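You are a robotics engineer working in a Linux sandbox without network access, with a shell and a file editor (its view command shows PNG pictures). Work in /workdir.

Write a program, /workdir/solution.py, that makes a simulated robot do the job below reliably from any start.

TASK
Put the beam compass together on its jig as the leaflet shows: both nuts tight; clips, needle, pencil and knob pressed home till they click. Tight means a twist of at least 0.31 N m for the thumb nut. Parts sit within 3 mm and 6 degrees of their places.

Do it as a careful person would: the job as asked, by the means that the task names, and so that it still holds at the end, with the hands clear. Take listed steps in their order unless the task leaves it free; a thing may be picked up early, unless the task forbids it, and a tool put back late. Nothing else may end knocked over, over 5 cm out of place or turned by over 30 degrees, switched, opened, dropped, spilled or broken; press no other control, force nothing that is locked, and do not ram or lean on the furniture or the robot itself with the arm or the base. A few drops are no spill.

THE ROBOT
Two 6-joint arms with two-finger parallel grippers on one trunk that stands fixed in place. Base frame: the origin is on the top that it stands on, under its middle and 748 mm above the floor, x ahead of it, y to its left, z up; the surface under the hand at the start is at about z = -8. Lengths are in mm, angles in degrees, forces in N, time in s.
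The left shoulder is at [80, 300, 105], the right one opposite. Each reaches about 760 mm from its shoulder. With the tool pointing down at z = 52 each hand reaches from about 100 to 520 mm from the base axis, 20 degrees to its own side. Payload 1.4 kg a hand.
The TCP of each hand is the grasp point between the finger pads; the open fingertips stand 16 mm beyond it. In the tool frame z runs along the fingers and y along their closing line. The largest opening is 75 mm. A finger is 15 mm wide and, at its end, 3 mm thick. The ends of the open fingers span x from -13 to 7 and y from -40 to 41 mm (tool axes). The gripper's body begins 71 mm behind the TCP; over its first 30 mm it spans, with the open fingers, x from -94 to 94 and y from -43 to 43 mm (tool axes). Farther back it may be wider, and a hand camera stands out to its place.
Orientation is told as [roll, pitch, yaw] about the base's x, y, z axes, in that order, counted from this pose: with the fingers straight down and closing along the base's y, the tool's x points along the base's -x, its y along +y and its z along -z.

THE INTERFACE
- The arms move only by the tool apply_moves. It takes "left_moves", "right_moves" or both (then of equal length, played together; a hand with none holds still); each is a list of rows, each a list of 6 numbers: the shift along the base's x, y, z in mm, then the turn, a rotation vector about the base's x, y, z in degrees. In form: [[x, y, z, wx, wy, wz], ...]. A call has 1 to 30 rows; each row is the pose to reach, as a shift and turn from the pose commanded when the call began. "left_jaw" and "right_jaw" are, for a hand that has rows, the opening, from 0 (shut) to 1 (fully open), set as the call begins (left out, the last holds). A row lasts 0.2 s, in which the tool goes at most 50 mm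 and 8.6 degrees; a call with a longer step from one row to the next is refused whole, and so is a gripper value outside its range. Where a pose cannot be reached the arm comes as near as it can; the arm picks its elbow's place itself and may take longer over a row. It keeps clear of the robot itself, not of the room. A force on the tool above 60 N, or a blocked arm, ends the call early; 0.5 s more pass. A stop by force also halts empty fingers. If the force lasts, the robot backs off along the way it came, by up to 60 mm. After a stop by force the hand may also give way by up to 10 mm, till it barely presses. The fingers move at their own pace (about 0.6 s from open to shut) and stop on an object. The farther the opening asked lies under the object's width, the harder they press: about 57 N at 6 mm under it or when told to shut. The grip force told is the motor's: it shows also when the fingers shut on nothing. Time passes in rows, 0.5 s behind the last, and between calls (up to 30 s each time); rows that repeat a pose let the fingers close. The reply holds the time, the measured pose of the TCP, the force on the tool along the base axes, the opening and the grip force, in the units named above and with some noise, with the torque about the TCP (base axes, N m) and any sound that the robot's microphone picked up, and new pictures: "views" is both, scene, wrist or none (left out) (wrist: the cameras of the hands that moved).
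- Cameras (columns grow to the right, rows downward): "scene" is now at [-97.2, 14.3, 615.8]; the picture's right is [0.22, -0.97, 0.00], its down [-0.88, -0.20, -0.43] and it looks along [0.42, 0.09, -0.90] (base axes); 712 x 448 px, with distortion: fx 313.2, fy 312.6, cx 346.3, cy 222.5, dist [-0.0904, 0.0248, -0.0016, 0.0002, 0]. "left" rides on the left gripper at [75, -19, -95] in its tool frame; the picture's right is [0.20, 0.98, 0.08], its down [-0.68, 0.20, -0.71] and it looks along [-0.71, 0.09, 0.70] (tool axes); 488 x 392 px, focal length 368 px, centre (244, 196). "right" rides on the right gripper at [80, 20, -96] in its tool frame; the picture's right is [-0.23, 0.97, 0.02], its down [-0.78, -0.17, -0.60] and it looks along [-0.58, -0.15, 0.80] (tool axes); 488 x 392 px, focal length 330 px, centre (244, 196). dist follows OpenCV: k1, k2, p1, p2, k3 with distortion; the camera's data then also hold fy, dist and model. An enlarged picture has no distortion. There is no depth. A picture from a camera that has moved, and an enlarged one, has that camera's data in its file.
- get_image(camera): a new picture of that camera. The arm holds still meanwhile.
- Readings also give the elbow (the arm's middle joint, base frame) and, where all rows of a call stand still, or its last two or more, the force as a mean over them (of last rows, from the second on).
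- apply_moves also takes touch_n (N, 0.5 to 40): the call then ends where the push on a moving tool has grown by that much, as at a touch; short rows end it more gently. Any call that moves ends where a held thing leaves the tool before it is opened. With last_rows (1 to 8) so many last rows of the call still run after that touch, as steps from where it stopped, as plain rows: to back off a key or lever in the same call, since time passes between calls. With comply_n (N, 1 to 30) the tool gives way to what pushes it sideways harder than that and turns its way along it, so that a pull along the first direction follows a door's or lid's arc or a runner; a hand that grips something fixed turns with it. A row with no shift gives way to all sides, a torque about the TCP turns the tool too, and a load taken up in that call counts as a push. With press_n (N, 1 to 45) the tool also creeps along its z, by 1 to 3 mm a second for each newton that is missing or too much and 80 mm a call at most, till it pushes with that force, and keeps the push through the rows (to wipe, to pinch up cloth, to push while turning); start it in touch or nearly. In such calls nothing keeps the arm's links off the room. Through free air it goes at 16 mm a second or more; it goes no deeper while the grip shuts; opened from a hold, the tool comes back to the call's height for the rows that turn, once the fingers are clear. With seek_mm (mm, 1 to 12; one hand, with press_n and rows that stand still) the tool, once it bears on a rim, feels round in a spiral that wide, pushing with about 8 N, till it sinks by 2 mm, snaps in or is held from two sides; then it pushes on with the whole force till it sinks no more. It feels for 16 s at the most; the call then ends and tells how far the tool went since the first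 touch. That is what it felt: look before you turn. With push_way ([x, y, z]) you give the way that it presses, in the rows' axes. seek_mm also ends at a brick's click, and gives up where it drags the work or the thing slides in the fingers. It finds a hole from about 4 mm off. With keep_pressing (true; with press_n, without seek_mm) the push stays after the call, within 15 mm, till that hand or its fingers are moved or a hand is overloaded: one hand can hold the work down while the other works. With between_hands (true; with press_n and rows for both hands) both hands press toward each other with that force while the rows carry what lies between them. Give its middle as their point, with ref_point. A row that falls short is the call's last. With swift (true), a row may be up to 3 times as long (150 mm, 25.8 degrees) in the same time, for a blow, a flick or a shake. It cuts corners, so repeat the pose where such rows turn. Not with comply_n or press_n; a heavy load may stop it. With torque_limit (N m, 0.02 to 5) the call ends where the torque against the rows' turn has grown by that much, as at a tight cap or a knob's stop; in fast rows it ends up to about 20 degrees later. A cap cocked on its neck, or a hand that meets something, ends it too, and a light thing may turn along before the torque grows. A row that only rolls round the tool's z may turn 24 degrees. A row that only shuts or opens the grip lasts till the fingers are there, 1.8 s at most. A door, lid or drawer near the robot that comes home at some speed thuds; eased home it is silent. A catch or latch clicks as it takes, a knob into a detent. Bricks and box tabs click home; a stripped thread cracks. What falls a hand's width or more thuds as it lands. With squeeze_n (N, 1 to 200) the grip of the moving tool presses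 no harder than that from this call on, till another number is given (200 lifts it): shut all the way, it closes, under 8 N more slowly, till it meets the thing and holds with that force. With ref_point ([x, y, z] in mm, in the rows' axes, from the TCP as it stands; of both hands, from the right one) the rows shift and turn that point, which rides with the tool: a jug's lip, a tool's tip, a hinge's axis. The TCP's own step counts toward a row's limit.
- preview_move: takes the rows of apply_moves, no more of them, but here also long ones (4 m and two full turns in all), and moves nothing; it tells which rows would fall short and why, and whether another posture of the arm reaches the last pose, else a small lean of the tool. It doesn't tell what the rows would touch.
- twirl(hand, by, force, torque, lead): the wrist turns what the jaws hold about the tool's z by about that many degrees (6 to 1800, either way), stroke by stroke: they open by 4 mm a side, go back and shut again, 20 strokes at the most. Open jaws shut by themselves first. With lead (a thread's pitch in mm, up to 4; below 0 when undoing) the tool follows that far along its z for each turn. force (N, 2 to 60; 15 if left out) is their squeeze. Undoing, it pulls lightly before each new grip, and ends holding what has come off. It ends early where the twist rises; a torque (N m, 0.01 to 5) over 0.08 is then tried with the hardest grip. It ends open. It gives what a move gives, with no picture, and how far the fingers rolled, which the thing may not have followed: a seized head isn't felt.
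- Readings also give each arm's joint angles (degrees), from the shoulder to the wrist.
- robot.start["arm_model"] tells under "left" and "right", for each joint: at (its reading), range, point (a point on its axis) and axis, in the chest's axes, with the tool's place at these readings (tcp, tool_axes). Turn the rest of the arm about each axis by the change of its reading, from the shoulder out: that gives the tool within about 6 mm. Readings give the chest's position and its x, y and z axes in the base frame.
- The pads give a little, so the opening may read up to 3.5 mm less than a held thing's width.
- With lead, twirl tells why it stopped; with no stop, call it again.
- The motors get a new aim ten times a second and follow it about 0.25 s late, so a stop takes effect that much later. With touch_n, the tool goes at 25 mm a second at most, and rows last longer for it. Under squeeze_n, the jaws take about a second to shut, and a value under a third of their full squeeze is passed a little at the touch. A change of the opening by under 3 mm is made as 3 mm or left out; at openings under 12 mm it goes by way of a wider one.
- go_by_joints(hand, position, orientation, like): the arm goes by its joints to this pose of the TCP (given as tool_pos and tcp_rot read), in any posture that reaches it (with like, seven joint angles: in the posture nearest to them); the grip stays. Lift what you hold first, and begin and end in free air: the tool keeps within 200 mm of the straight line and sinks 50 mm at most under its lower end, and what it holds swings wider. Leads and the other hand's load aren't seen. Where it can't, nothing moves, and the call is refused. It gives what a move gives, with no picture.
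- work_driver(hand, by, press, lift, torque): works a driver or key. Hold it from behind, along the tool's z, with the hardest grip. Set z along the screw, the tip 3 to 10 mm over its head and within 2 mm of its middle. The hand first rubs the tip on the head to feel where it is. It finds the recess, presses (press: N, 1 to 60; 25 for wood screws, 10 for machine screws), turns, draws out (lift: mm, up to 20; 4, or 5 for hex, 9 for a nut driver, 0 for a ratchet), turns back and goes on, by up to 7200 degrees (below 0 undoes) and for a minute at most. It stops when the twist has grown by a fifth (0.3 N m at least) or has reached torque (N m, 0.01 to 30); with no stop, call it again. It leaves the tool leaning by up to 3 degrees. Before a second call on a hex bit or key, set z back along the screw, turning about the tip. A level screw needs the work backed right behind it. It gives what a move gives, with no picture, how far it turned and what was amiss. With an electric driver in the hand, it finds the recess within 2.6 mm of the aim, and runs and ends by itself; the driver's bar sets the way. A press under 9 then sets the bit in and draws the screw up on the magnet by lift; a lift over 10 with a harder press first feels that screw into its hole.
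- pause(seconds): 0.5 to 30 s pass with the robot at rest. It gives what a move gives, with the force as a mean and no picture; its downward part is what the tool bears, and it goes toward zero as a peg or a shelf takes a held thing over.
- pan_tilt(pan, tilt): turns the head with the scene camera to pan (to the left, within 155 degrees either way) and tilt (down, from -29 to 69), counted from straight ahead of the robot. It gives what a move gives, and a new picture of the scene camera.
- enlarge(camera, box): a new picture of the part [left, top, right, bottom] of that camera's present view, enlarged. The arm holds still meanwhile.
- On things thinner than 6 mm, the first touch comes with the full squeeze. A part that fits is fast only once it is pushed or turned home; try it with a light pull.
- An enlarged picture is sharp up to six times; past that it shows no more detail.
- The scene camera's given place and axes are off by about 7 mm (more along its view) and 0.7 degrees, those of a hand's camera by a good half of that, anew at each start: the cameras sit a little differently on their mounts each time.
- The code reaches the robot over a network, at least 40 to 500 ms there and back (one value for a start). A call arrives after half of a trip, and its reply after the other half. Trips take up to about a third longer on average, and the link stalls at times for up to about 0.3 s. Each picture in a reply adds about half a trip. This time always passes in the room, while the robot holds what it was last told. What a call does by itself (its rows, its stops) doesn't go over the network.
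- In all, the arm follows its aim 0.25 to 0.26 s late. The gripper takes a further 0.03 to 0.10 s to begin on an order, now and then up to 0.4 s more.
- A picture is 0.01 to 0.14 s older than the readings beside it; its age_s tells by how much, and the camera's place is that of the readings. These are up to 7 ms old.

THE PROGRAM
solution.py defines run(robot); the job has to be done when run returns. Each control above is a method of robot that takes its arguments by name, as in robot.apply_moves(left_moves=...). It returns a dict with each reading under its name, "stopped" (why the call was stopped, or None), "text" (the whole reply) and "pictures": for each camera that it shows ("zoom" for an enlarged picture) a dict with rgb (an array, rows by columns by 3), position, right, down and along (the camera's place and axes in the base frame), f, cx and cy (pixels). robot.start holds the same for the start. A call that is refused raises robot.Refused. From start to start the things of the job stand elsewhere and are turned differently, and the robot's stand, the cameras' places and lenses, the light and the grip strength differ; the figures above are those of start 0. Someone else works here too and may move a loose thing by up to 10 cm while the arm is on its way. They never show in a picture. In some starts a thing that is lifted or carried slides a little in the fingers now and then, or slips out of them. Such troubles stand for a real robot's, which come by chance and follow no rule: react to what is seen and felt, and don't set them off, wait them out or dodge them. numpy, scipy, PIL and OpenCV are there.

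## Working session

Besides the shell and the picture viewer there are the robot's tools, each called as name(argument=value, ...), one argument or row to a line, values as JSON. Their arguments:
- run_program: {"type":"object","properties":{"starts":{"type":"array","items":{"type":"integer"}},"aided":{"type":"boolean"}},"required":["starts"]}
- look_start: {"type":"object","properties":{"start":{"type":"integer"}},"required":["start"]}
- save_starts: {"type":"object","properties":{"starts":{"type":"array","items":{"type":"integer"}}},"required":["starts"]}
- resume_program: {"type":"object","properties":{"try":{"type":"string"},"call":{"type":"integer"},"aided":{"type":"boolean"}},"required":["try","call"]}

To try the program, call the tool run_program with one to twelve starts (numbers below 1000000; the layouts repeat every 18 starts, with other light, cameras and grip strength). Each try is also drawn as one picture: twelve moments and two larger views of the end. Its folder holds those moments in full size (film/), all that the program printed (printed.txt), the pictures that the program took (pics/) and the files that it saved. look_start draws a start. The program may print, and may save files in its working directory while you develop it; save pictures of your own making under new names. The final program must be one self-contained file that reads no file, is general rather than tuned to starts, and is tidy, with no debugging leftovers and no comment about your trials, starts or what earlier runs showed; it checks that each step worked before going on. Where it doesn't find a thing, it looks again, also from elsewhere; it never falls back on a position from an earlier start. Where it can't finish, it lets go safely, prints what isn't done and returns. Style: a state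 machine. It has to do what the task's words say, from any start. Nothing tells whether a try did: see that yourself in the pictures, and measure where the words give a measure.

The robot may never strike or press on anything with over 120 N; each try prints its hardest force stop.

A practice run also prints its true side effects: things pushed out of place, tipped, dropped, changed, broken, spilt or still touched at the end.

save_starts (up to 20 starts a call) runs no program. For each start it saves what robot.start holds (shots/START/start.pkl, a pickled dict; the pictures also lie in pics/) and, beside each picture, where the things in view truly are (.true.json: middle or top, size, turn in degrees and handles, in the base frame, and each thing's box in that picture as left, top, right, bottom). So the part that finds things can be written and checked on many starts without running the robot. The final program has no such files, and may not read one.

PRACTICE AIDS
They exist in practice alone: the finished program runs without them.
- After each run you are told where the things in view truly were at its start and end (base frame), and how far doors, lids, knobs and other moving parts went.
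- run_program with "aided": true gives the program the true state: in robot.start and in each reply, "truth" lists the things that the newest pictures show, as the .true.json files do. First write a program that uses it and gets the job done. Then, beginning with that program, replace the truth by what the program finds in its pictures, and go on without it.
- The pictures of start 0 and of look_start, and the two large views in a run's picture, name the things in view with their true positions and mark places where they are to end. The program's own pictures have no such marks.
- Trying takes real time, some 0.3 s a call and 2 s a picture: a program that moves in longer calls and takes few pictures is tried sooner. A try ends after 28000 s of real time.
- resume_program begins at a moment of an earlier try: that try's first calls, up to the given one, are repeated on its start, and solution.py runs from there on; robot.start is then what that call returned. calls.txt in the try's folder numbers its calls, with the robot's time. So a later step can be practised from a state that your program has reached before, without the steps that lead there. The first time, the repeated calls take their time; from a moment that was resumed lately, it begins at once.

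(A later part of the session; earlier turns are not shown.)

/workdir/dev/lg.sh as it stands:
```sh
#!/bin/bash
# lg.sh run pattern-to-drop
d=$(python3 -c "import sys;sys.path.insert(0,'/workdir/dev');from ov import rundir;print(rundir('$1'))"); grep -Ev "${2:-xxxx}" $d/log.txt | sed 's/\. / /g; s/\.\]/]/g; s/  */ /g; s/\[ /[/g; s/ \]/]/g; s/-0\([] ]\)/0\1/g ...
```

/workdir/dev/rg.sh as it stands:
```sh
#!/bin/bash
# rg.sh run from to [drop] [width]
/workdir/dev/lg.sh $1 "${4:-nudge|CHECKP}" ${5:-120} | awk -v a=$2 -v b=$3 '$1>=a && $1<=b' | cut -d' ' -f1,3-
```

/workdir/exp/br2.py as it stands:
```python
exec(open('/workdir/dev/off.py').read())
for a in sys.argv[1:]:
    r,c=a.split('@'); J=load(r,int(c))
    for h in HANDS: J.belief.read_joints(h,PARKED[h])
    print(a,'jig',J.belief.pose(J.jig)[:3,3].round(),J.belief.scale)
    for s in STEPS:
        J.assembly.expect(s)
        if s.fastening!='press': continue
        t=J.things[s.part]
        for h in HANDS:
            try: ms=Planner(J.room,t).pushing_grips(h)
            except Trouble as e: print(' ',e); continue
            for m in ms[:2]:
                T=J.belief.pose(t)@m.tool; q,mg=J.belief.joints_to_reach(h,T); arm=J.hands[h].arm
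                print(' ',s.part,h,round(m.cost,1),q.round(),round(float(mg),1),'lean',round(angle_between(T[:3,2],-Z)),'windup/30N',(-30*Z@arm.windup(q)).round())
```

```bash
cd /workdir && dev/rg.sh 049:182 615 700 'nudge|see .* (jig|nut|pad|knob|needle|pencil|head|beam b)|push l' 130; echo; dev/rg.sh 049:193 725 790 'nudge|see .* (jig|nut|pad|knob|needle|pencil|head|beam b)|push l' 130
```

```text
616 see right beam True [0.59 e0.64 b0.64 c0.86 sh0.13 su5] [0.64 e0.72 b0.72 c0.86 sh0.14 su11] d 0.2mm 0.2deg
616 see right clip 1 True [0.70 e0.72 b0.72 c0.93 sh0.53 su1] d 0.6mm 0.1deg
616 miss [-7.25 0.9 3.51 -0.7 -2.41 0.93] F [2 -0.9 -0.7]
618 see right beam True [0.51 e0.56 b0.56 c0.82 sh0.12 su2] [0.72 e0.80 b0.80 c0.93 sh0.12 su20] d 3.7mm 1.5deg
618 see right clip 1 True [0.75 e0.76 b0.76 c0.97 sh0.54 su1] d 0.2mm 0.1deg
618 miss [-0.72 -1.08 -2.38 -1.59 -1.29 0.51] F [0.2 -0.5 -1.5]
620 see right beam True [0.82 e0.86 b0.86 c0.91 sh0.12 su3] d 0.1mm 0.4deg
620 see right clip 1 True [0.73 e0.74 b0.74 c0.96 sh0.55 su0] d 0.1mm 0.1deg
620 miss [-0.22 -0.87 -1.73 -1.45 -1.49 0.46] F [0.4 0.1 -1.6]
622 see right beam True [0.87 e0.90 b0.90 c0.93 sh0.11 su1] d 0.3mm 0.0deg
622 see right clip 1 True [0.75 e0.76 b0.77 c0.96 sh0.54 su1] d 0.1mm 0.1deg
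622 miss [-0.22 -1.03 1.97 -2.1 -1.63 0.46] F [-2.2 -1.4 -1.6]
624 see right beam True [0.82 e0.86 b0.86 c0.93 sh0.12 su4] d 0.3mm 0.2deg
624 see right clip 1 True [0.72 e0.74 b0.74 c0.96 sh0.54 su0] d 0.1mm 0.1deg
624 miss [0 -0.58 -2.43 -0.9 -1.56 0.47] F [0.6 -0.9 -0.7]
626 see right beam True [0.83 e0.86 b0.87 c0.89 sh0.12 su0] d 0.1mm 0.0deg
626 see right clip 1 True [0.74 e0.75 b0.75 c0.96 sh0.54 su0] d 0.0mm 0.1deg
626 miss [-0.09 -0.18 0 -1.18 -1.64 0.44] F [2.9 0.2 -0.5]
626 aim 7 0.8
627 dip 11.7 12.6 [-3.3 0.2 -1.6]
628 see right beam True [0.67 e0.72 b0.72 c0.94 sh0.14 su11] d 2.2mm 0.4deg
628 see right clip 1 True [0.71 e0.72 b0.72 c0.97 sh0.53 su0] d 0.1mm 0.1deg
628 INSERT clip 1 [-0.3 -0.2 3.7 -0.6 1.4 -0.5]
630 see right beam True [0.78 e0.81 b0.81 c0.94 sh0.15 su4] d 0.2mm 0.3deg
630 see right clip 1 True [0.75 e0.77 b0.77 c0.98 sh0.53 su0] d 0.0mm 0.1deg
632 PLACE clip 1 [0.6 -0.6 0.4 -0.1 -0.4 0.1]
633 see right beam True [0.66 e0.74 b0.74 c0.78 sh0.14 su3] d 0.3mm 0.2deg
633 see right clip 1 True [0.47 e0.59 b0.59 c0.96 sh0.99 su9] [0.58 e0.72 b0.72 c1.00 sh0.98 su9] d 6.2mm 5.4deg
634 see scene beam True [0.54 e0.63 b0.64 c0.72 sh0.24 su6] [0.63 e0.72 b0.75 c0.77 sh0.23 su9] d 4.1mm 0.9deg
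634 see scene clip 1 False [0.09 e0.22 b0.23 c0.61 sh0.84 su14] [0.37 e0.46 b0.47 c0.76 sh0.80 su7] d 0.0mm 0.0deg
634 VERIFY clip 1 [-4.3 -2.4 -0.9 -4 3.6 -0.3]
634 CHECKPOINT brace clip 1 cpu 71
639 see left clip 1 None d 0.0mm 0.0deg
640 see left beam True [0.91 e0.94 b0.94 c1.00 sh0.29 su11] d 1.2mm 1.0deg
642 see left beam True [0.93 e0.95 b0.95 c0.97 sh0.23 su4] d 0.3mm 0.5deg
642 miss [1 -0.44 0.92 -0.18 0.15 0.4] F [2.2 -2.3 2.1]
642 aim 1 0.5
644 see left beam True [0.95 e0.96 b0.97 c0.97 sh0.16 su2] d 0.6mm 0.2deg
644 miss [0.38 -0.1 -0.99 -0.24 -0.05 0.17] F [-0.8 1.8 0.3]
644 aim 1 1.0
645 PLAN clip 1 left insert cost 6.8 open 26 lean 19/0 cpu 0.4
645 CHECKPOINT press clip 1 cpu 71
649 see right clip 2 True [0.71 e0.72 b0.72 c1.00 sh1.00 su1] d 2.6mm 0.3deg
649 see right beam True [0.53 e0.64 b0.67 c0.60 sh0.21 su2] [0.62 e0.73 b0.76 c0.64 sh0.22 su1] d 1.9mm 0.2deg
650 see right clip 1 False [0.14 e0.36 b0.36 c1.00 sh0.83 su39] [0.47 e0.62 b0.62 c1.00 sh0.85 su19] d 0.0mm 0.0deg
651 see right clip 1 True [0.52 e0.62 b0.62 c1.00 sh0.83 su6] [0.60 e0.74 b0.74 c1.00 sh0.86 su15] d 9.9mm 25.2deg
653 see right clip 1 True [0.65 e0.76 b0.76 c1.00 sh0.88 su8] [0.72 e0.81 b0.81 c1.00 sh0.83 su4] d 0.7mm 1.2deg
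653 miss [-0.2 0.69 -1.7 -0.07 0.03 0.02] F [2.2 0.8 -0.1]
653 aim 1 0.8
655 see right clip 1 True [0.67 e0.76 b0.76 c0.97 sh0.84 su2] d 0.6mm 0.3deg
655 miss [-0.08 0.14 0.68 -0.02 -0.21 -0.08] F [-0.2 -0.3 2.6]
655 aim 1 0.7
658 push r [0 0 -6] F [-2 1 2] [0.1 0 -0.1] d [-0.5 -0.4 -1 -0.1 0.2 0] False
660 push r [0 0 -9] F [-2 -1 6] [0 0 0] d [-0.3 -0.6 -0.8 -0.2 0.1 0] False
662 push r [0 0 -12] F [-2 1 9] [0 0.1 0] d [-0.5 -0.3 -0.6 -0.1 0.1 0] False
664 push r [0 0 -15] F [-1 0 13] [0 0.2 0] d [-0.4 -0.5 -0.5 -0.1 0.1 0] False
666 push r [0 0 -18] F [-1 0 16] [0.1 0.2 0] d [-0.7 -0.5 -0.4 -0.1 0.2 0] False
668 push r [0 0 -21] F [0 -1 18] [0.2 0.2 0] d [-0.4 -0.3 -0.8 -0.1 0.2 0] False
670 push r [0 0 -24] F [-1 0 21] [0.2 0.3 0] d [-1.8 -1.1 -2.4 -0.3 0.4 0] False
672 push r [0 0 -27] F [1 1 25] [0 0.4 0] d [-0.8 -0.6 -2.9 -0.3 0.4 0] False
674 push r [0 0 -30] F [0 -1 28] [0.2 0.4 0] d [-0.3 -0.2 -1.2 -0.1 0.1 0] False
676 push r [0 0 -33] F [-2 2 31] [-0.2 0.4 -0.1] d [-0.5 -0.3 -0.8 0.1 -0.2 0] False
678 push r [0 0 -36] F [1 1 36] [0 0.3 -0.1] d [-0.3 0 -0.2 0 0.1 0] False
680 push r [0 0 -39] F [0 1 37] [0 0.4 0] d [-0.3 -0.1 -0.6 0 0 0] False
682 push r [0 0 -42] F [2 2 43] [0.1 0.4 0] d [-0.6 0.1 -0.5 -0.1 0.1 0.1] False
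684 push r [0 0 -45] F [-1 0 44] [0.1 0.4 0] d [-0.3 -0.1 -0.6 -0.1 0.1 0] False
686 push r [0 0 -48] F [2 0 48] [0.1 0.4 0] d [-0.6 0.5 -0.4 0.1 0.1 0.1] False
687 push r [0 0 0] F [-1 -1 8] [-0.2 0.2 -0.1] d [6.2 4.4 11.3 1.6 -2.4 0] False
692 TROUBLE press the clip 1 did not click
692 CHECKPOINT recover clip 1 cpu 72
700 CHECKPOINT choose_step clip 1 cpu 72

725 see right beam None [0.49 e0.76 b0.86 c0.11 sh0.15 su0] [0.50 e0.78 b0.89 c0.11 sh0.15 su1] d 0.0mm 0.0deg
725 see right clip 1 True [0.63 e0.82 b0.82 c1.00 sh0.51 su0] [0.62 e0.80 b0.80 c1.00 sh0.51 su0] d 0.0mm 0.1deg
728 see right beam True [0.52 e0.79 b0.89 c0.14 sh0.16 su0] [0.52 e0.79 b0.88 c0.14 sh0.15 su1] d 0.1mm 0.1deg
728 see right clip 1 True [0.64 e0.81 b0.81 c1.00 sh0.50 su0] [0.61 e0.81 b0.81 c1.00 sh0.50 su0] d 0.1mm 0.2deg
730 PLACE clip 1 [-3.7 0.4 4.4 0.5 1.6 0.2]
731 see right beam True [0.59 e0.80 b0.87 c0.35 sh0.13 su1] [0.60 e0.82 b0.90 c0.34 sh0.13 su1] d 0.3mm 0.1deg
731 see right clip 1 True [0.48 e0.66 b0.66 c1.00 sh0.83 su24] [0.59 e0.75 b0.75 c1.00 sh0.81 su16] d 3.8mm 9.0deg
732 see scene beam True [0.58 e0.70 b0.76 c0.57 sh0.28 su2] [0.60 e0.72 b0.77 c0.60 sh0.27 su2] d 0.2mm 0.1deg
732 see scene clip 1 True [0.69 e0.78 b0.79 c0.93 sh0.66 su21] d 1.0mm 2.3deg
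732 VERIFY clip 1 [-4.6 0.2 2.9 0.9 11.1 -0.8]
732 CHECKPOINT brace clip 1 cpu 73
737 see left clip 1 None d 0.0mm 0.0deg
738 see left beam True [0.84 e0.88 b0.88 c1.00 sh0.33 su11] d 0.6mm 0.3deg
740 see left beam True [0.90 e0.95 b0.97 c0.88 sh0.28 su0] d 0.0mm 0.1deg
740 miss [0.69 -1.01 -0.3 0.13 0.11 0.01] F [2.8 -1.4 0.1]
740 aim 1 0.4
742 see left beam True [0.82 e0.94 b0.98 c0.69 sh0.23 su1] d 0.5mm 0.2deg
742 miss [-1.85 -0.74 -2.1 -0.02 0.09 0.41] F [-0.8 2.4 -1.1]
744 see left beam True [0.82 e0.94 b0.98 c0.67 sh0.23 su2] d 0.3mm 0.1deg
744 miss [-1.55 -0.54 -2.05 -0.02 0.13 0.16] F [2.2 -0.9 -0.1]
746 see left beam True [0.82 e0.95 b0.98 c0.68 sh0.24 su0] d 0.1mm 0.1deg
746 miss [-0.04 -0.57 0.62 0.37 0.5 0] F [0.5 0 -0.5]
746 aim 3 0.6
747 PLAN clip 1 left insert cost 3.6 open 26 lean 4/0 cpu 0.5
747 CHECKPOINT press clip 1 cpu 74
751 see right beam True [0.66 e0.78 b0.83 c0.61 sh0.19 su0] d 0.1mm 0.0deg
752 see right clip 1 True [0.50 e0.67 b0.67 c0.99 sh0.84 su4] [0.57 e0.74 b0.74 c1.00 sh0.85 su6] d 0.2mm 0.3deg
754 see right clip 1 True [0.62 e0.73 b0.73 c1.00 sh0.83 su6] [0.67 e0.77 b0.77 c1.00 sh0.83 su1] d 1.6mm 0.4deg
754 miss [-0.94 -0.11 -1.21 -0.21 0.09 0.09] F [-2.3 -1.5 -1]
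754 aim 1 0.6
756 see right clip 1 True [0.66 e0.77 b0.78 c0.97 sh0.84 su2] d 0.8mm 0.3deg
756 miss [0.5 0.41 0.87 -0.06 0.05 0.05] F [1.6 1.1 1.8]
756 aim 1 0.9
759 push r [0 0 -6] F [0 0 4] [0.1 -0.1 0] d [-0.4 -0.7 -0.9 -0.3 0.1 -0.1] False
761 push r [0 0 -9] F [2 1 7] [0.1 -0.1 0] d [0.1 -0.6 -0.5 -0.2 0 -0.1] False
763 push r [0 0 -12] F [1 1 11] [0.1 -0.1 0] d [-1 -1 -0.8 -0.3 0.2 0] False
765 push r [0 0 -15] F [1 2 16] [0.1 -0.2 0] d [-0.5 -0.4 -0.9 -0.2 0.2 0] False
767 push r [0 0 -18] F [1 0 18] [0.2 -0.2 0] d [-1.1 -1.2 -2 -0.3 0.2 0] False
769 push r [0 0 -21] F [2 2 22] [0.3 -0.2 -0.1] d [-0.4 -0.7 -2.5 -0.4 0.3 -0.1] False
771 push r [0 0 -24] F [2 1 25] [0.4 -0.2 0] d [-0.7 -0.6 -2.1 -0.2 0.2 0] False
773 push r [0 0 -27] F [3 0 28] [0.4 -0.2 0.1] d [-0.6 -0.1 -1 -0.1 0 0.1] False
775 push r [0 0 -30] F [3 2 33] [0.4 -0.2 0] d [-0.1 -0.4 -0.5 -0.1 0 0] False
777 push r [0 0 -33] F [3 1 35] [0.5 -0.3 0] d [0 -0.1 -0.1 0 0 0] False
779 push r [0 0 -36] F [3 2 39] [0.5 -0.4 0] d [-0.1 -0.5 -0.9 -0.2 0 0] False
781 CALL apply_moves {'swift': False} stopped in row 3 (right hand): the arm was blocked; the commanded pose is now the meas
782 TROUBLE press the right arm did not get there: stopped in row 3 (right hand): the arm was blocked; the commanded pose is
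782 CHECKPOINT recover clip 1 cpu 74
```

```bash
cd /workdir && grep -n "^CLIP" -A14 src/c_parts.py; grep -n "^BEAM =" -A14 src/c_parts.py; grep -n "FINGER_SECTIONS" -A4 src/*.py | head -20; cat dev/ov2.py; cat dev/res.py
```

```text
188:CLIP = Kind(clip_shape(), [((0, 90, 0), 360), ((90, 0, 0), 360), (UPRIGHT, 180), ((180, 0, 0), 180)],
189-            [Grip((0, 0, 13), Y, 16, 4), Grip((0, 0, 14), X, 14, 3), Grip((0, 0, 10), Z, 20, 5, 2),
190-             Grip((0, 0, 3), Y, 16, 3.5, 3)], [(0, 0, 180)], (UPRIGHT, (0, 90, 0)), flat=True, stubby=True)
191-NEEDLE, PENCIL = pin_kind(needle_shape()), pin_kind(pencil_shape())
192-KNOB = Kind(knob_shape(), [((84, 0, 0), 360), (UPRIGHT, 1), ((180, 0, 0), 1)], [Grip((0, 0, 20), Y, 24, 7)],
193-            stands=(UPRIGHT, (84, 0, 0)), round=True, stubby=True)
194-
195-
196-# --------------------------------------------------------------------------- the robot's own body
197-
198-FINGER_SECTIONS = (((-84, 6.3), (4.6, 28.6), -71), ((-54.75, 6.2), (2.57, 18.9), -39.5),
199-                   ((-29.5, 5.9), (0.61, 7.53), -11.55), ((-6.15, 5.84), (-0.2, 2.98), 14.5),
200-                   ((-4.6, 5), (0.5, 2.2), 15.8))
201-FINGERTIP, WIDEST_OPENING = 16.0, 75.0
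202-
181:BEAM = Kind(beam_shape(), [(UPRIGHT, 180), ((90, 0, 0), 360)],
182-            [Grip((x, 0, 9), Y, 6, 6.5) for x in range(-54, 55, 18)]
183-            + [Grip((x, 0, 8), Z, 16, 2, 2) for x in (-80, -65, -35, 35, 65, 80)], [(0, 0, 180)], flat=True)
184-PAD = Kind(pad_shape(), [(UPRIGHT, 180), ((90, 0, 0), 180)], [Grip((0, 0, 4.5), X, 32, 3.5)],
185-           [(0, 0, 180), (0, 180, 0), (180, 0, 0)], flat=True)
186-NUT = Kind(nut_shape(), [(UPRIGHT, 1), ((30, 0, 0), 360), ((90, 0, 0), 180)], [Grip((0, 0, 8), Y, 32, 5.5)],
187-           [(180, 0, 0)], round=True)
188-CLIP = Kind(clip_shape(), [((0, 90, 0), 360), ((90, 0, 0), 360), (UPRIGHT, 180), ((180, 0, 0), 180)],
189-            [Grip((0, 0, 13), Y, 16, 4), Grip((0, 0, 14), X, 14, 3), Grip((0, 0, 10), Z, 20, 5, 2),
190-             Grip((0, 0, 3), Y, 16, 3.5, 3)], [(0, 0, 180)], (UPRIGHT, (0, 90, 0)), flat=True, stubby=True)
191-NEEDLE, PENCIL = pin_kind(needle_shape()), pin_kind(pencil_shape())
192-KNOB = Kind(knob_shape(), [((84, 0, 0), 360), (UPRIGHT, 1), ((180, 0, 0), 1)], [Grip((0, 0, 20), Y, 24, 7)],
193-            stands=(UPRIGHT, (84, 0, 0)), round=True, stubby=True)
194-
195-
src/c_parts.py:198:FINGER_SECTIONS = (((-84, 6.3), (4.6, 28.6), -71), ((-54.75, 6.2), (2.57, 18.9), -39.5),
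src/c_parts.py-199-                   ((-29.5, 5.9), (0.61, 7.53), -11.55), ((-6.15, 5.84), (-0.2, 2.98), 14.5),
src/c_parts.py-200-                   ((-4.6, 5), (0.5, 2.2), 15.8))
src/c_parts.py-201-FINGERTIP, WIDEST_OPENING = 16.0, 75.0
src/c_parts.py-202-
--
src/c_parts.py:205:    rings = [(np.array(rectangle(*section)) + Y * opening / 2) * (1, side, 1) for section in FINGER_SECTIONS]
src/c_parts.py-206-    return [Solid(pair, "black", rounded=True) for pair in zip(rings, rings[1:])]
src/c_parts.py-207-
src/c_parts.py-208-
src/c_parts.py-209-FINGERS = {side: Shape(finger_solids(0, side), spacing=20) for side in (-1, 1)}
--
src/g_arms.py:84:    sections = np.array([(*xs, *ys, z) for xs, ys, z in FINGER_SECTIONS])
src/g_arms.py-85-    balls = []
src/g_arms.py-86-    for z in (15.8, 13, 9, 4, -2, -9, -17, -26, -36, -47, -59, -70):
src/g_arms.py-87-        x0, x1, y0, y1 = (np.interp(z, sections[:, 4], column) for column in sections.T[:4])
src/g_arms.py-88-        xs = np.linspace(x0, x1, 2 + int((x1 - x0) / (6 - z / 10)))
import sys,glob,cv2,numpy as np,os
sys.path.insert(0,'/workdir/dev'); from ov import rundir
# ov2.py cols width run calls... run calls...
cols=int(sys.argv[1]); w=int(sys.argv[2]); h=int(w*.8); ims=[]
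for a in sys.argv[3:]:
    if ':' in a: d=rundir(a); tag=a.split(':')[1]; continue
    fs=sorted(glob.glob(d+'/ov/*.jpg'),key=lambda f:abs(int(os.path.basename(f)[:4])-int(a)+.1)); f=fs[0]
    im=cv2.imread(f); H,W=im.shape[:2]; c=max(0,(W-int(H/.8))//2); im=cv2.resize(im[:,c:W-c],(w,h),interpolation=cv2.INTER_AREA); im=np.uint8(255*(im/255.)**.8); cv2.putText(im,tag+':'+os.path.basename(f)[:4],(2,12),0,.45,(0,255,255)); ims.append(im)
cols=min(cols,len(ims)); ims+=[ims[0]*0]*(-len(ims)%cols); cv2.imwrite('/workdir/tmp/a.png',np.vstack([np.hstack(ims[i:i+cols]) for i in range(0,len(ims),cols)]))
def main(robot):
    global QUIET
    J=restore(RESUME,robot); J.todo=[s if s.fastening in('stow','slide') else next(t for t in STEPS if t.part==s.part) for s in J.todo]; J.run(); QUIET=False
```

```bash
cd /workdir && grep -n "def clip_shape" -A14 src/c_parts.py; grep -n "def beam_shape" -A14 src/c_parts.py; dev/rg.sh 049:189 940 990 'nudge|see .* (jig|nut|pad|knob|needle|pencil|head|beam b)|push l' 130; python3 dev/ov2.py 3 520 049:189 995 1035 1060 049:193 731 756 049:182 655
```

```text
57:def clip_shape():
58-    leg = Solid([rectangle(7, (4.46, 8), 0), rectangle(7, (3.26, 8), 1.2), rectangle(7, (3.26, 8), 10.1)], "red")
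59-    return Shape([box(6.6, 7.8, (10.1, 19.8), "red"), *with_mirror(Y, leg)], spacing=0.7)
60-
61-
62-def sleeve(paint):
63-    return turned([(6, 52.6), (6, 95.6), (5, 96.6)], paint)
64-
65-
66-def needle_shape():
67-    return Shape([turned([(0.2, 0), (1.1, 11)], "mirror"), turned([(1.1, 11), (3.5, 18.8), (3.5, 52.6)], "mirror"),
68-                  sleeve("steel"), turned([(3.5, 96.6), (3.5, 107.4), (2.3, 108.6)], "steel")], spacing=1)
69-
70-
71-def pencil_shape():
42:def beam_shape():
43-    return Shape([box(130, 3, (0, 11.75), "steel"), box(104.5, 3, (11.75, 16), "steel"),
44-                  *with_mirror(X, box((119.45, 130), 3, (11.75, 16), "steel"))], spacing=0.8, most_per_edge=160)
45-
46-
47-def pad_shape():
48-    return Shape([box(9.15, 2.93, (0, 7.26), "brass"), *with_mirror(X, box((9.15, 16), 7, (0, 7.26), "brass"))],
49-                 spacing=0.7)
50-
51-
52-def nut_shape():
53-    return Shape([turned([(16, 0), (16, 14)], "black", sides=32)],
54-                 [(circle(9.33, 14, sides=32), Z), (circle(9.33, 0, sides=32), -Z)], spacing=0.8)
55-
56-
940 CALL apply_moves {'swift': False} stopped in row 3 (right hand): the arm was blocked; the commanded pose is now the meas
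941 TROUBLE press the right arm did not get there: stopped in row 3 (right hand): the arm was blocked; the commanded pose is
941 CHECKPOINT recover clip 1 cpu 92
949 CHECKPOINT choose_step clip 1 cpu 92
950 tipped [-0.1 0.3 -0.1 -1 0 0]
951 tipped [0.1 0 0.1 0.2 0.3 0]
951 CHECKPOINT choose_step clip 1 cpu 92
955 see scene clip 1 True [0.82 e0.82 b0.83 c1.00 sh0.80 su1] d 0.2mm 0.1deg
960 see left beam True [0.74 e0.76 b0.76 c0.94 sh0.15 su1] d 0.2mm 0.1deg
961 exam left clip 1 0.77 [340 219 80] up [0 0 1]
961 see left clip 1 True [0.78 e0.78 b0.78 c1.00 sh0.86 su0] d 0.6mm 0.4deg
961 PLAN clip 1 left insert cost 1.3 open 35 lean 2/0 cpu 1.2
962 see left beam True [0.90 e0.95 b0.96 c0.89 sh0.07 su0] d 0.2mm 0.0deg
962 see left clip 1 True [0.82 e0.82 b0.82 c1.00 sh0.84 su1] d 0.8mm 0.9deg
963 see scene beam True [0.66 e0.81 b0.86 c0.57 sh0.38 su2] d 0.2mm 0.1deg
963 see scene clip 1 True [0.83 e0.84 b0.84 c1.00 sh0.83 su1] d 0.7mm 0.2deg
963 VERIFY clip 1 [-0.2 0 1.3 0.3 0.1 0.8]
963 CHECKPOINT brace clip 1 cpu 94
967 see left clip 1 None d 0.0mm 0.0deg
968 see left beam True [0.95 e0.95 b0.95 c1.00 sh0.30 su1] d 0.1mm 0.2deg
970 see left beam True [0.83 e0.94 b0.98 c0.71 sh0.30 su1] d 0.8mm 0.2deg
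970 miss [0.21 0.46 0.48 0.02 -0.04 -0.04] F [-0.2 -0.1 -1]
970 aim 1 0.2
972 see left beam True [0.81 e0.93 b0.96 c0.70 sh0.31 su1] d 0.3mm 0.1deg
972 miss [-0.9 1.17 -0.98 -0.14 -0.01 0.4] F [-0.5 0.8 0.1]
972 aim 1 1.0
973 PLAN clip 1 left insert cost 19.4 open 26 lean 15/0 cpu 0.5
973 CHECKPOINT press clip 1 cpu 94
978 see right beam None [0.47 e0.72 b0.81 c0.14 sh0.16 su1] [0.50 e0.75 b0.84 c0.16 sh0.16 su0] d 0.0mm 0.0deg
979 see right clip 1 True [0.64 e0.76 b0.76 c1.00 sh0.85 su8] [0.71 e0.81 b0.81 c1.00 sh0.85 su4] d 0.4mm 0.3deg
981 see right clip 1 True [0.63 e0.76 b0.76 c1.00 sh0.73 su11] [0.71 e0.82 b0.82 c1.00 sh0.73 su2] d 3.3mm 1.0deg
981 miss [-2.64 5.06 -2.04 0.82 -0.14 -0.85] F [0.8 -0.6 -1.2]
983 see right clip 1 True [0.66 e0.79 b0.79 c1.00 sh0.75 su8] d 2.9mm 0.4deg
983 miss [-1.88 -0.93 -3.19 0.87 -0.38 -0.2] F [3 3.3 -1.4]
985 see right clip 1 True [0.70 e0.80 b0.80 c1.00 sh0.81 su1] d 0.5mm 0.1deg
985 miss [-1.71 -0.19 -2.04 0.55 -0.37 -0.17] F [1.7 2.1 0.7]
987 see right clip 1 True [0.67 e0.79 b0.79 c1.00 sh0.81 su0] d 0.4mm 0.1deg
987 miss [2.06 0.32 1.51 0.35 -0.01 -0.06] F [5.7 9.3 3.3]
989 see right clip 1 True [0.69 e0.80 b0.80 c1.00 sh0.81 su0] d 0.1mm 0.1deg
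989 miss [-1.55 -0.15 -0.82 0.47 -0.49 -0.15] F [4.4 6.6 1.7]
989 aim 5 0.8
```

View /workdir/tmp/a.png

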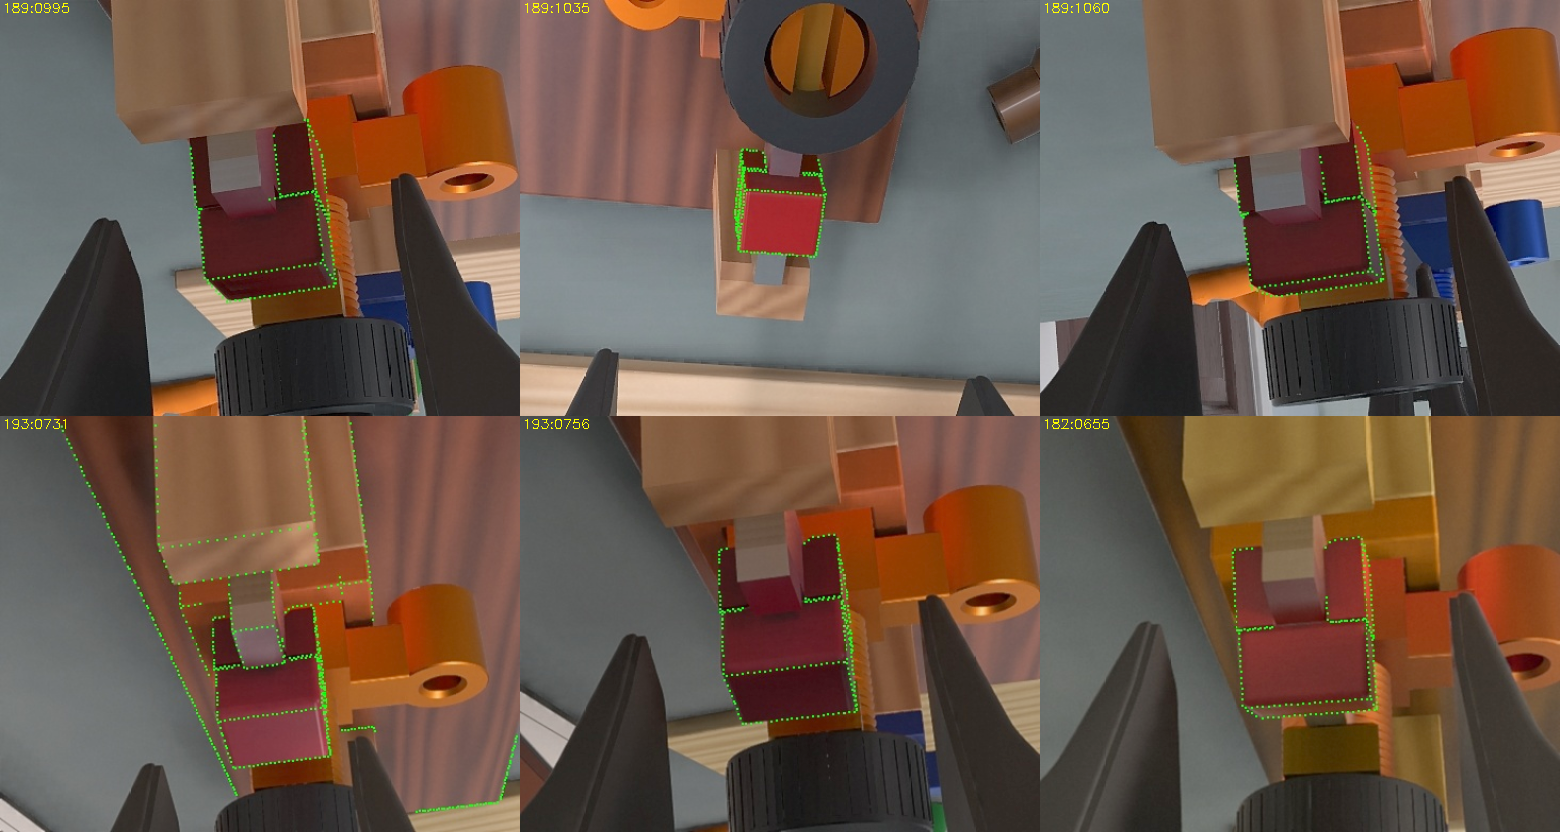

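```bash
cd /workdir && dev/rg.sh 049:189 880 941 'nudge|see .* (jig|nut|pad|knob|needle|pencil|head|beam b)|push l' 130; grep -n "push" dev/harness.py; python3 exp/br2.py 049:189@963
```

```text
880 dip 12.1 11.9 [-1.4 -0.5 1.7]
881 see left beam True [0.98 e0.98 b0.98 c1.00 sh0.03 su0] d 0.0mm 0.1deg
881 see left clip 1 True [0.81 e0.81 b0.81 c1.00 sh0.24 su1] d 0.1mm 0.4deg
881 INSERT clip 1 [-0.1 -0.4 1.7 -2.1 0.4 0.6]
883 PLACE clip 1 [-0.1 -0.4 1.7 -2.1 0.4 0.6]
884 see left beam True [0.80 e0.93 b0.97 c0.65 sh0.06 su0] d 0.2mm 0.0deg
884 see left clip 1 True [0.82 e0.82 b0.82 c1.00 sh0.74 su0] d 0.2mm 0.7deg
885 see scene beam True [0.63 e0.79 b0.85 c0.51 sh0.36 su0] [0.63 e0.79 b0.85 c0.51 sh0.36 su0] d 0.0mm 0.1deg
885 see scene clip 1 True [0.81 e0.81 b0.81 c1.00 sh0.45 su2] d 0.7mm 0.0deg
885 VERIFY clip 1 [-0.1 0 1.6 0.4 0.1 0.7]
885 CHECKPOINT brace clip 1 cpu 90
889 see left clip 1 None d 0.0mm 0.0deg
890 see left beam True [0.92 e0.93 b0.93 c1.00 sh0.30 su4] d 0.4mm 0.3deg
892 see left beam True [0.82 e0.93 b0.96 c0.73 sh0.30 su1] d 0.7mm 0.3deg
892 miss [-0.94 -1.72 1.53 0.62 -0.2 -0.18] F [4.6 0.4 1.2]
892 aim 1 0.8
894 see left beam True [0.79 e0.89 b0.92 c0.75 sh0.31 su2] d 0.5mm 0.2deg
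894 miss [-2.14 0.21 -4.12 -0.55 0.26 0.51] F [2.4 1.1 0.4]
896 see left beam True [0.82 e0.94 b0.97 c0.71 sh0.30 su1] d 0.2mm 0.1deg
896 miss [-0.91 -0.35 -0.85 0.18 0.14 0.1] F [2.4 0.6 0.2]
896 aim 2 0.9
897 PLAN clip 1 left insert cost 19.6 open 26 lean 15/0 cpu 0.6
897 CHECKPOINT press clip 1 cpu 91
902 see right beam None [0.44 e0.74 b0.86 c0.04 sh0.15 su5] [0.48 e0.75 b0.86 c0.08 sh0.16 su0] d 0.0mm 0.0deg
903 see right clip 1 True [0.66 e0.78 b0.78 c1.00 sh0.84 su13] [0.71 e0.81 b0.81 c1.00 sh0.84 su3] d 0.6mm 0.3deg
905 see right clip 1 True [0.67 e0.77 b0.77 c1.00 sh0.70 su1] d 1.1mm 0.2deg
905 miss [-4.23 -0.97 -5.24 0.57 -0.63 -0.28] F [5.3 8.4 1.7]
907 see right clip 1 True [0.64 e0.75 b0.75 c1.00 sh0.78 su0] [0.67 e0.78 b0.78 c1.00 sh0.78 su1] d 0.0mm 0.1deg
907 miss [2.95 0.79 0.89 0.1 0.14 -0.16] F [4.4 6.7 1.6]
909 see right clip 1 True [0.67 e0.78 b0.78 c1.00 sh0.78 su0] d 0.1mm 0.0deg
909 miss [2.49 0.93 0.96 0.14 0.03 0] F [2.2 2.8 -0.3]
911 see right clip 1 True [0.66 e0.78 b0.78 c1.00 sh0.79 su1] d 0.5mm 0.0deg
911 miss [-0.1 0.47 -0.43 0.29 -0.37 -0.08] F [1.9 2.1 -0.3]
911 aim 4 0.2
913 see right clip 1 True [0.62 e0.74 b0.74 c1.00 sh0.75 su3] [0.68 e0.79 b0.79 c1.00 sh0.76 su1] d 1.5mm 0.2deg
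913 miss [5.58 1.95 3.16 -0.17 0.91 -0.04] F [-3.9 -5.9 -2.5]
915 see right clip 1 True [0.67 e0.77 b0.77 c1.00 sh0.71 su1] d 0.4mm 0.1deg
915 miss [3.26 1.03 1.85 0.09 0.59 -0.14] F [-4.2 -8.1 -2.3]
917 see right clip 1 True [0.67 e0.78 b0.78 c1.00 sh0.71 su1] d 0.2mm 0.0deg
917 miss [3.33 0.84 1.85 0.22 0.62 -0.14] F [-4.4 -6.7 -2.7]
919 see right clip 1 True [0.63 e0.75 b0.75 c1.00 sh0.73 su3] [0.66 e0.77 b0.77 c1.00 sh0.73 su0] d 0.9mm 0.2deg
919 miss [-1.24 0.14 -0.27 0.42 -0.05 -0.24] F [3.5 4.9 3]
921 see right clip 1 True [0.66 e0.78 b0.78 c1.00 sh0.71 su4] [0.69 e0.80 b0.80 c1.00 sh0.72 su0] d 0.9mm 0.2deg
921 miss [-0.63 0.33 -0.47 0.41 0.09 -0.18] F [1.5 2.3 1.8]
921 aim 5 0.5
924 push r [0 0 -6] F [3 4 7] [0 0 0] d [-0.3 -1 -1.8 -0.4 0.1 -0.1] False
926 push r [0 0 -9] F [3 4 11] [0 0 0] d [-0.2 -0.3 -1.2 -0.2 0 0.1] False
928 push r [0 0 -12] F [2 5 15] [0.1 -0.1 0] d [-0.6 -1.6 -2.4 -0.4 0.1 -0.1] False
930 push r [0 0 -15] F [2 3 17] [0 -0.1 0] d [-0.7 -0.2 -1.5 0.2 -0.1 0.1] False
932 push r [0 0 -18] F [1 1 19] [0.2 -0.1 0] d [-0.7 -1.1 -2.6 -0.4 0.2 0] False
934 push r [0 0 -21] F [2 3 24] [0.2 -0.1 0] d [0.1 -0.4 -1.3 -0.2 0 0] False
936 push r [0 0 -24] F [0 1 24] [0.3 -0.2 0] d [-0.3 -0.7 -3.9 -0.4 0.2 0] False
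938 push r [0 0 -27] F [4 6 29] [0.2 -0.1 0] d [-0.4 -0.5 -4 -0.2 0.1 0] False
940 CALL apply_moves {'swift': False} stopped in row 3 (right hand): the arm was blocked; the commanded pose is now the meas
941 TROUBLE press the right arm did not get there: stopped in row 3 (right hand): the arm was blocked; the commanded pose is
941 CHECKPOINT recover clip 1 cpu 92
110:def push(self,q,f):
111:    p=self.pose; r=_push(self,q,f); log('  push',self.hand[0],f.round(),'F',self.link.force(self.hand).round(),self.link.moment(self.hand).round(1),'d',step_between(p,self.pose).round(1),self.link.clicked); return r
112:_push=Arm.push; Arm.push=push
049:189@963 jig [361. 322.  -8.] 0.9424677287096166
  clip 1 left 0.8 [-26.   6.  15. -21.   2. -78.] 19.2 lean 0 windup/30N [-0.  6.  5. -2. -9. -0.]
  clip 1 left 2.2 [-23.   6.  14. -16.  24. 100.] 13.6 lean 23 windup/30N [-0.  6.  5. -2. -5.  0.]
  clip 1 right 6.8 [ 59.  49. -45. -42.  13.  14.] 10.1 lean 38 windup/30N [ 0. 13.  8. 22. -4.  0.]
  clip 2 left 0.4 [ 26.  21.  -4. -18.   2.  50.] 15.5 lean 0 windup/30N [-0.  7.  5. -5.  7.  0.]
  clip 2 left 7.0 [ 16.   9.  11. -31.  22.  58.] 29.2 lean 23 windup/30N [-0.  7.  6.  5. -5.  0.]
  the right hand finds no grip on the clip 2
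  needle left 1.8 [ 30.  -0.  22. -24.  -5. 106.] 11.7 lean 7 windup/30N [-0.  6.  6.  5. 13. -0.]
  needle left 2.9 [ 23. -10.  30. -46. -15. -33.] 44.1 lean 30 windup/30N [-0.  6.  7. 14.  5.  0.]
  the right hand finds no grip on the needle
  pencil left 3.2 [-10. -22.  39. -48.   1.  -3.] 45.5 lean 30 windup/30N [-0.  5.  8. 17.  0.  0.]
  pencil left 7.0 [-17. -19.  36. -42.  19.  30.] 40.4 lean 30 windup/30N [-0.  5.  7. 15. -5.  0.]
  pencil right 18.2 [ 75.  52. -42. -55. -46. -39.] 12.2 lean 60 windup/30N [ 0. 13.  8. 24. 16.  0.]
  knob left 0.2 [ 18.   8.   2. -18.   2.  -2.] 15.6 lean 8 windup/30N [-0.  6.  5. -2. -0.  0.]
  knob left 0.3 [ 19.   8.   2. -17.   6.  26.] 14.7 lean 8 windup/30N [-0.  6.  5. -2.  2.  0.]
  knob right 70.6 [  73.   67.  -47. -111.  -24.   -2.] 8.8 lean 90 windup/30N [ 0. 16. 11. 47.  0.  0.]
```

```bash
cd /workdir && cat dev/harness.py | cut -c1-220; cat dev/mk.sh
```

```text
# ===================== development harness (not part of the final program)
import pickle, os, sys, time, traceback, re
np.set_printoptions(precision=2, suppress=True, linewidth=200)
class Dev: calls=0; file=None; link=None; truth={}; last=None; job=None
def log(*a):
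    if Dev.file is None: Dev.file=open('log.txt','w',buffering=1)
    print(f"{Dev.calls} {Dev.link.reading['time_s'] if Dev.link else 0:.0f}s",*a,file=Dev.file)
_call=Link.call
def call(self,name,**k):
    Dev.link=self; Dev.calls+=1
    try: r=_call(self,name,**k)
    except Trouble as e: log('REFUSED',e); raise
    for t in r.get('truth') or []: Dev.truth[t['name'],tuple(t.get('centre',()))]=dict(t,call=Dev.calls)
    if name=='preview_move' and 'short' in r['text']: log('  preview',r['text'][:330].replace('\n',' | '))
    if name not in('enlarge','get_image','preview_move'):
        extra=[l for l in r['text'].split('\n') if l and not re.match(r'(time_s|left_|right_|chest|head pan|truth|stops so far|.*joints allow)',l)]
        if r['stopped'] or (extra and name!='pan_tilt') or name in('twirl',) or 'sound' in r: log('  CALL',name,{a:b for a,b in k.items() if 'moves' not in a},' | '.join(extra)[:400])
    return r
Link.call=call
_sight=Eyes.sight
def sight(self,pic,t,*a):
    s=_sight(self,pic,t,*a); Dev.sights=getattr(Dev,'sights',[])[-3:]+[s]; return s
Eyes.sight=sight
_observe=Eyes.observe
def observe(self,pic,t,*a):
    Dev.sights=[]; B=self.belief; M0,S0=B.relative(self.viewer(pic),t); D0=B.doubt(S0); r=_observe(self,pic,t,*a); M,_=B.relative(self.viewer(pic),t)
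    d=step_between(M0,M)
    log('   see',pic.camera,t.name,r,' '.join(f'[{s.score:.2f} e{s.edges:.2f} b{s.bare_edges:.2f} c{s.colour:.2f} sh{s.share:.2f} su{s.surprise:.0f}]' for s in Dev.sights if s),f'd {length(d[:3]):.1f}mm {length(d[3:]):.1
    if DUMP: 
        os.makedirs('dump',exist_ok=True); sh={id(v):k for k,v in _shared().items()}
        pickle.dump(dict(camera=pic.camera,white=pic.white,f=pic.focal,c=pic.centre+.5,jpg=cv2.imencode('.jpg',pic.rgb[...,::-1],[1,95,cv2.IMWRITE_JPEG_SAMPLING_FACTOR,cv2.IMWRITE_JPEG_SAMPLING_FACTOR_444])[1],kind=sh[id
            screens=[(_shapes()[id(a)],b,c) for a,b,c in self.screens(pic,t,M0)]),open(f'dump/{Dev.calls:04d}_{t.name.replace(" ","")}.pkl','wb'))
    if OVERLAYS:
        if not hasattr(pic,'ov'): pic.ov=pic.rgb.copy(); pic.n=Dev.calls
        o=Outline(pic,t.kind.shape,M,self.screens(pic,t,M),600); q=np.round(o.pixels).astype(int)
        for dx,dy in((0,0),(1,0),(0,1),(1,1)): pic.ov[q[:,1]+dy,q[:,0]+dx]=(0,255,0) if r else (255,0,255)
        os.makedirs('ov',exist_ok=True); cv2.imwrite(f'ov/{pic.n:04d}.jpg',pic.ov[...,::-1])
    return r
Eyes.observe=observe
OVERLAYS=True; DUMP=False
def _shapes(): return {**{id(v.shape):k+'.shape' for k,v in globals().items() if isinstance(v,Kind)},**{id(v):f'FINGERS[{k}]' for k,v in FINGERS.items()},**{id(v):f'ARM_BODY[{k}]' for k,v in ARM_BODY.items()},id(CAMERA_B
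def _shared(): return {k:v for k,v in globals().items() if isinstance(v,(Kind,Shape)) or (isinstance(v,type) and v.__module__==Kind.__module__)}
def checkpoint(job,tag):
    ids={id(v):k for k,v in _shared().items()}; ids[id(job.link.robot)]='robot'; ids[id(job.finder.tiles)]='tiles'
    class P(pickle.Pickler):
        def persistent_id(s,o): return ids.get(id(o))
    os.makedirs('ck',exist_ok=True)
    with open(f'ck/{Dev.calls}.pkl','wb') as f: P(f).dump((job,Dev.calls,Dev.truth))
    log('CHECKPOINT',tag,f'cpu {time.process_time():.0f}')
def restore(path,robot):
    class U(pickle.Unpickler):
        def persistent_load(s,k): return robot if k=='robot' else {} if k=='tiles' else globals()[k]
    job,Dev.calls,Dev.truth=U(open(path,'rb')).load(); Dev.link=job.link
    if 'hand' not in job.__dict__: job.hand=job.hands[job.move.hand if job.move else 'left']
    job.__dict__.setdefault('upright',False); job.assembly.board=job.things['beam board']
    if int(re.search(r'runs/(\d+)',path)[1])<39:
        for h in job.hands.values(): h.arm.lags={w:FRICTION_LAG.copy() for w in(-1,1)}
    b=job.things['head board']
    if not b.kind.fittings:
        a,c=b.kind.shape.high[:2]; b.kind=head_board_kind(min(a,c),max(a,c))
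        if a>c: b.pose=b.pose@frame(turn=Z*90); job.belief.placed={}
    return job
def photo(job,cam,point,border,tag=''):
    p=job.eyes.snap(cam,np.array(point,float),border); os.makedirs('ov',exist_ok=True); cv2.imwrite(f'ov/{Dev.calls:04d}.jpg',p.rgb[...,::-1]); log('photo',cam,tag)
def watcher(J,hand,point,dist=260):
    v=J.hands[hand].viewpoints(point,dist); cams=J.belief.frames(hand,v)[:,6]@J.eyes.mount[hand]; other=J.hands[HANDS[hand=='left']].arm.pose[:3,3]
    d=np.linalg.norm(J.belief.frames(hand,v)[:,6,:2,3]-other[:2],axis=1)-0.5*cams[:,2,3]; J.hands[hand].arm.travel(v[d.argmax()],75)
def run(robot):
    try: main(robot)
    except Exception: log('\n'.join(l for l in traceback.format_exc().split('\n') if not l.startswith('    '))); print('crashed')
    log('END cpu',round(time.process_time()))
    if QUIET: robot.pan_tilt(pan=0,tilt=-29)
QUIET=True
def aim(self,look,miss,allowed,tries,*a):
    def m():
        s,p=miss(); ax=unit(allowed.T); log('  miss',ax@s,'F',self.link.force(self.name)); Dev.n+=1; return s,p
    Dev.n=0; r=_aim(self,look,m,allowed,tries,*a)
    if tries>5 or r>1: log(' aim',Dev.n,round(r,1))
    return r
_aim=Hand.aim; Hand.aim=aim
def _wrap(name):
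    f=getattr(Job,name)
    def g(J):
        if name in('choose_step','insert','press','brace','screw','recover','set_down','hand_over','carry','inspect','take'): checkpoint(J,name+(' '+J.step.part if J.todo else ''))
        t=time.process_time(); step=J.step if J.todo else None
        try: r=f(J)
        except Trouble as e:
            log('TROUBLE',name,e)
            if len(J.attempt.setbacks)>=MAXTROUBLE: raise RuntimeError('too many')
            raise
        if name=='survey': log('SURVEY',round(J.belief.scale,3),*[f"{t.name}{carry(J.belief.pose(t),t.kind.shape.middle).round() if t.located else ' MISSING'}" for t in J.things.values()])
        if name=='stand_up' and not J.upright: log('STOOD UP',J.hand.name,round(J.move.cost,1))
        if name=='inspect':
            for s in STEPS: log('FINAL',s.part,J.assembly.offset(s).round(1))
        if name in('plan','approach','brace','press','hand_over') and J.move: m=J.move; log('PLAN',step.part,m.hand,m.ending,f'cost {m.cost:.1f} open {m.opening:.0f} lean {angle_between((J.belief.pose(J.part)@m.tool)[:3,
        if name in('insert','verify','place'): log(name.upper(),step.part,J.assembly.offset(step).round(1))
        return r
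    g.__name__=name; setattr(Job,name,g)
MAXTROUBLE=7
def examine(self,c,t,p):
    r=_examine(self,c,t,p); log('  exam',c,t.name,round(r[0],2),carry(r[1],t.kind.shape.middle).round(),'up',r[1][2,:3].round(1)); return r
_examine=Finder.examine; Finder.examine=examine
for _s in State:
    if _s.value and hasattr(Job,_s.value): _wrap(_s.value)
def wind(self,step,g):
    a=self.arm.joints[5]; h=self.assembly.height(step); r=_wind(self,step,g); log(' wind',round(h,1),round(a-self.arm.joints[5]),r); return r
_wind=Hand.wind; Hand.wind=wind
def push(self,q,f):
    p=self.pose; r=_push(self,q,f); log('  push',self.hand[0],f.round(),'F',self.link.force(self.hand).round(),self.link.moment(self.hand).round(1),'d',step_between(p,self.pose).round(1),self.link.clicked); return r
_push=Arm.push; Arm.push=push
def dip(self,point,depth,*a):
    z=self.pose[2,3]; _dip(self,point,depth,*a); log(' dip',round(depth,1),round(z-self.pose[2,3],1),self.link.force(self.hand))
_dip=Arm.dip; Arm.dip=dip
def nudge(self,steps):
    q=self.motors.copy(); _nudge(self,steps); log('  nudge',steps,'got',self.motors-q)
_nudge=Arm.nudge; Arm.nudge=nudge
def follow(self,way,pace,*a,**k):
    q=self.joints.copy(); lags={w:l.copy() for w,l in self.lags.items()}; _follow(self,way,pace,*a,**k)
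    if k.get('free',True):
        with open('lags.txt','a') as f: print(*np.r_[HANDS.index(self.hand),pace,self.joints,joint_loads(self.hand,self.joints),self.ways,way[-1]-(way[-2] if len(way)>1 else q),np.where(self.ways>0,lags[1],lags[-1])+(way
_follow=Arm.follow; Arm.follow=follow
def settle(self,t):
    p=self.belief.pose(t)[:3,3].copy(); _settle(self,t); log('  exam settle',t.name,(self.belief.pose(t)[:3,3]-p).round(1))
def watch(self,step,*c):
    r=_watch(self,step,*c)
    if sys._getframe(1).f_code.co_name=='tipped': log(' tipped',self.offset(step).round(1))
    return r
_watch=Assembly.watch; Assembly.watch=watch
_settle=Finder.settle; Finder.settle=settle
#!/bin/bash
# usage: dev/mk.sh script.py [RESUME path]
cd /workdir; (cat src/*.py dev/harness.py; echo "RESUME='$2'"; cat $1) > solution.py; python3 -m py_compile solution.py
for d in runs/*; do n=${d#runs/}; [[ ${n:0:3} > 011 ]] && [ -n "$(find $d -maxdepth 0 -mmin +400)" ] && rm -rf $d/pics; done; true
```

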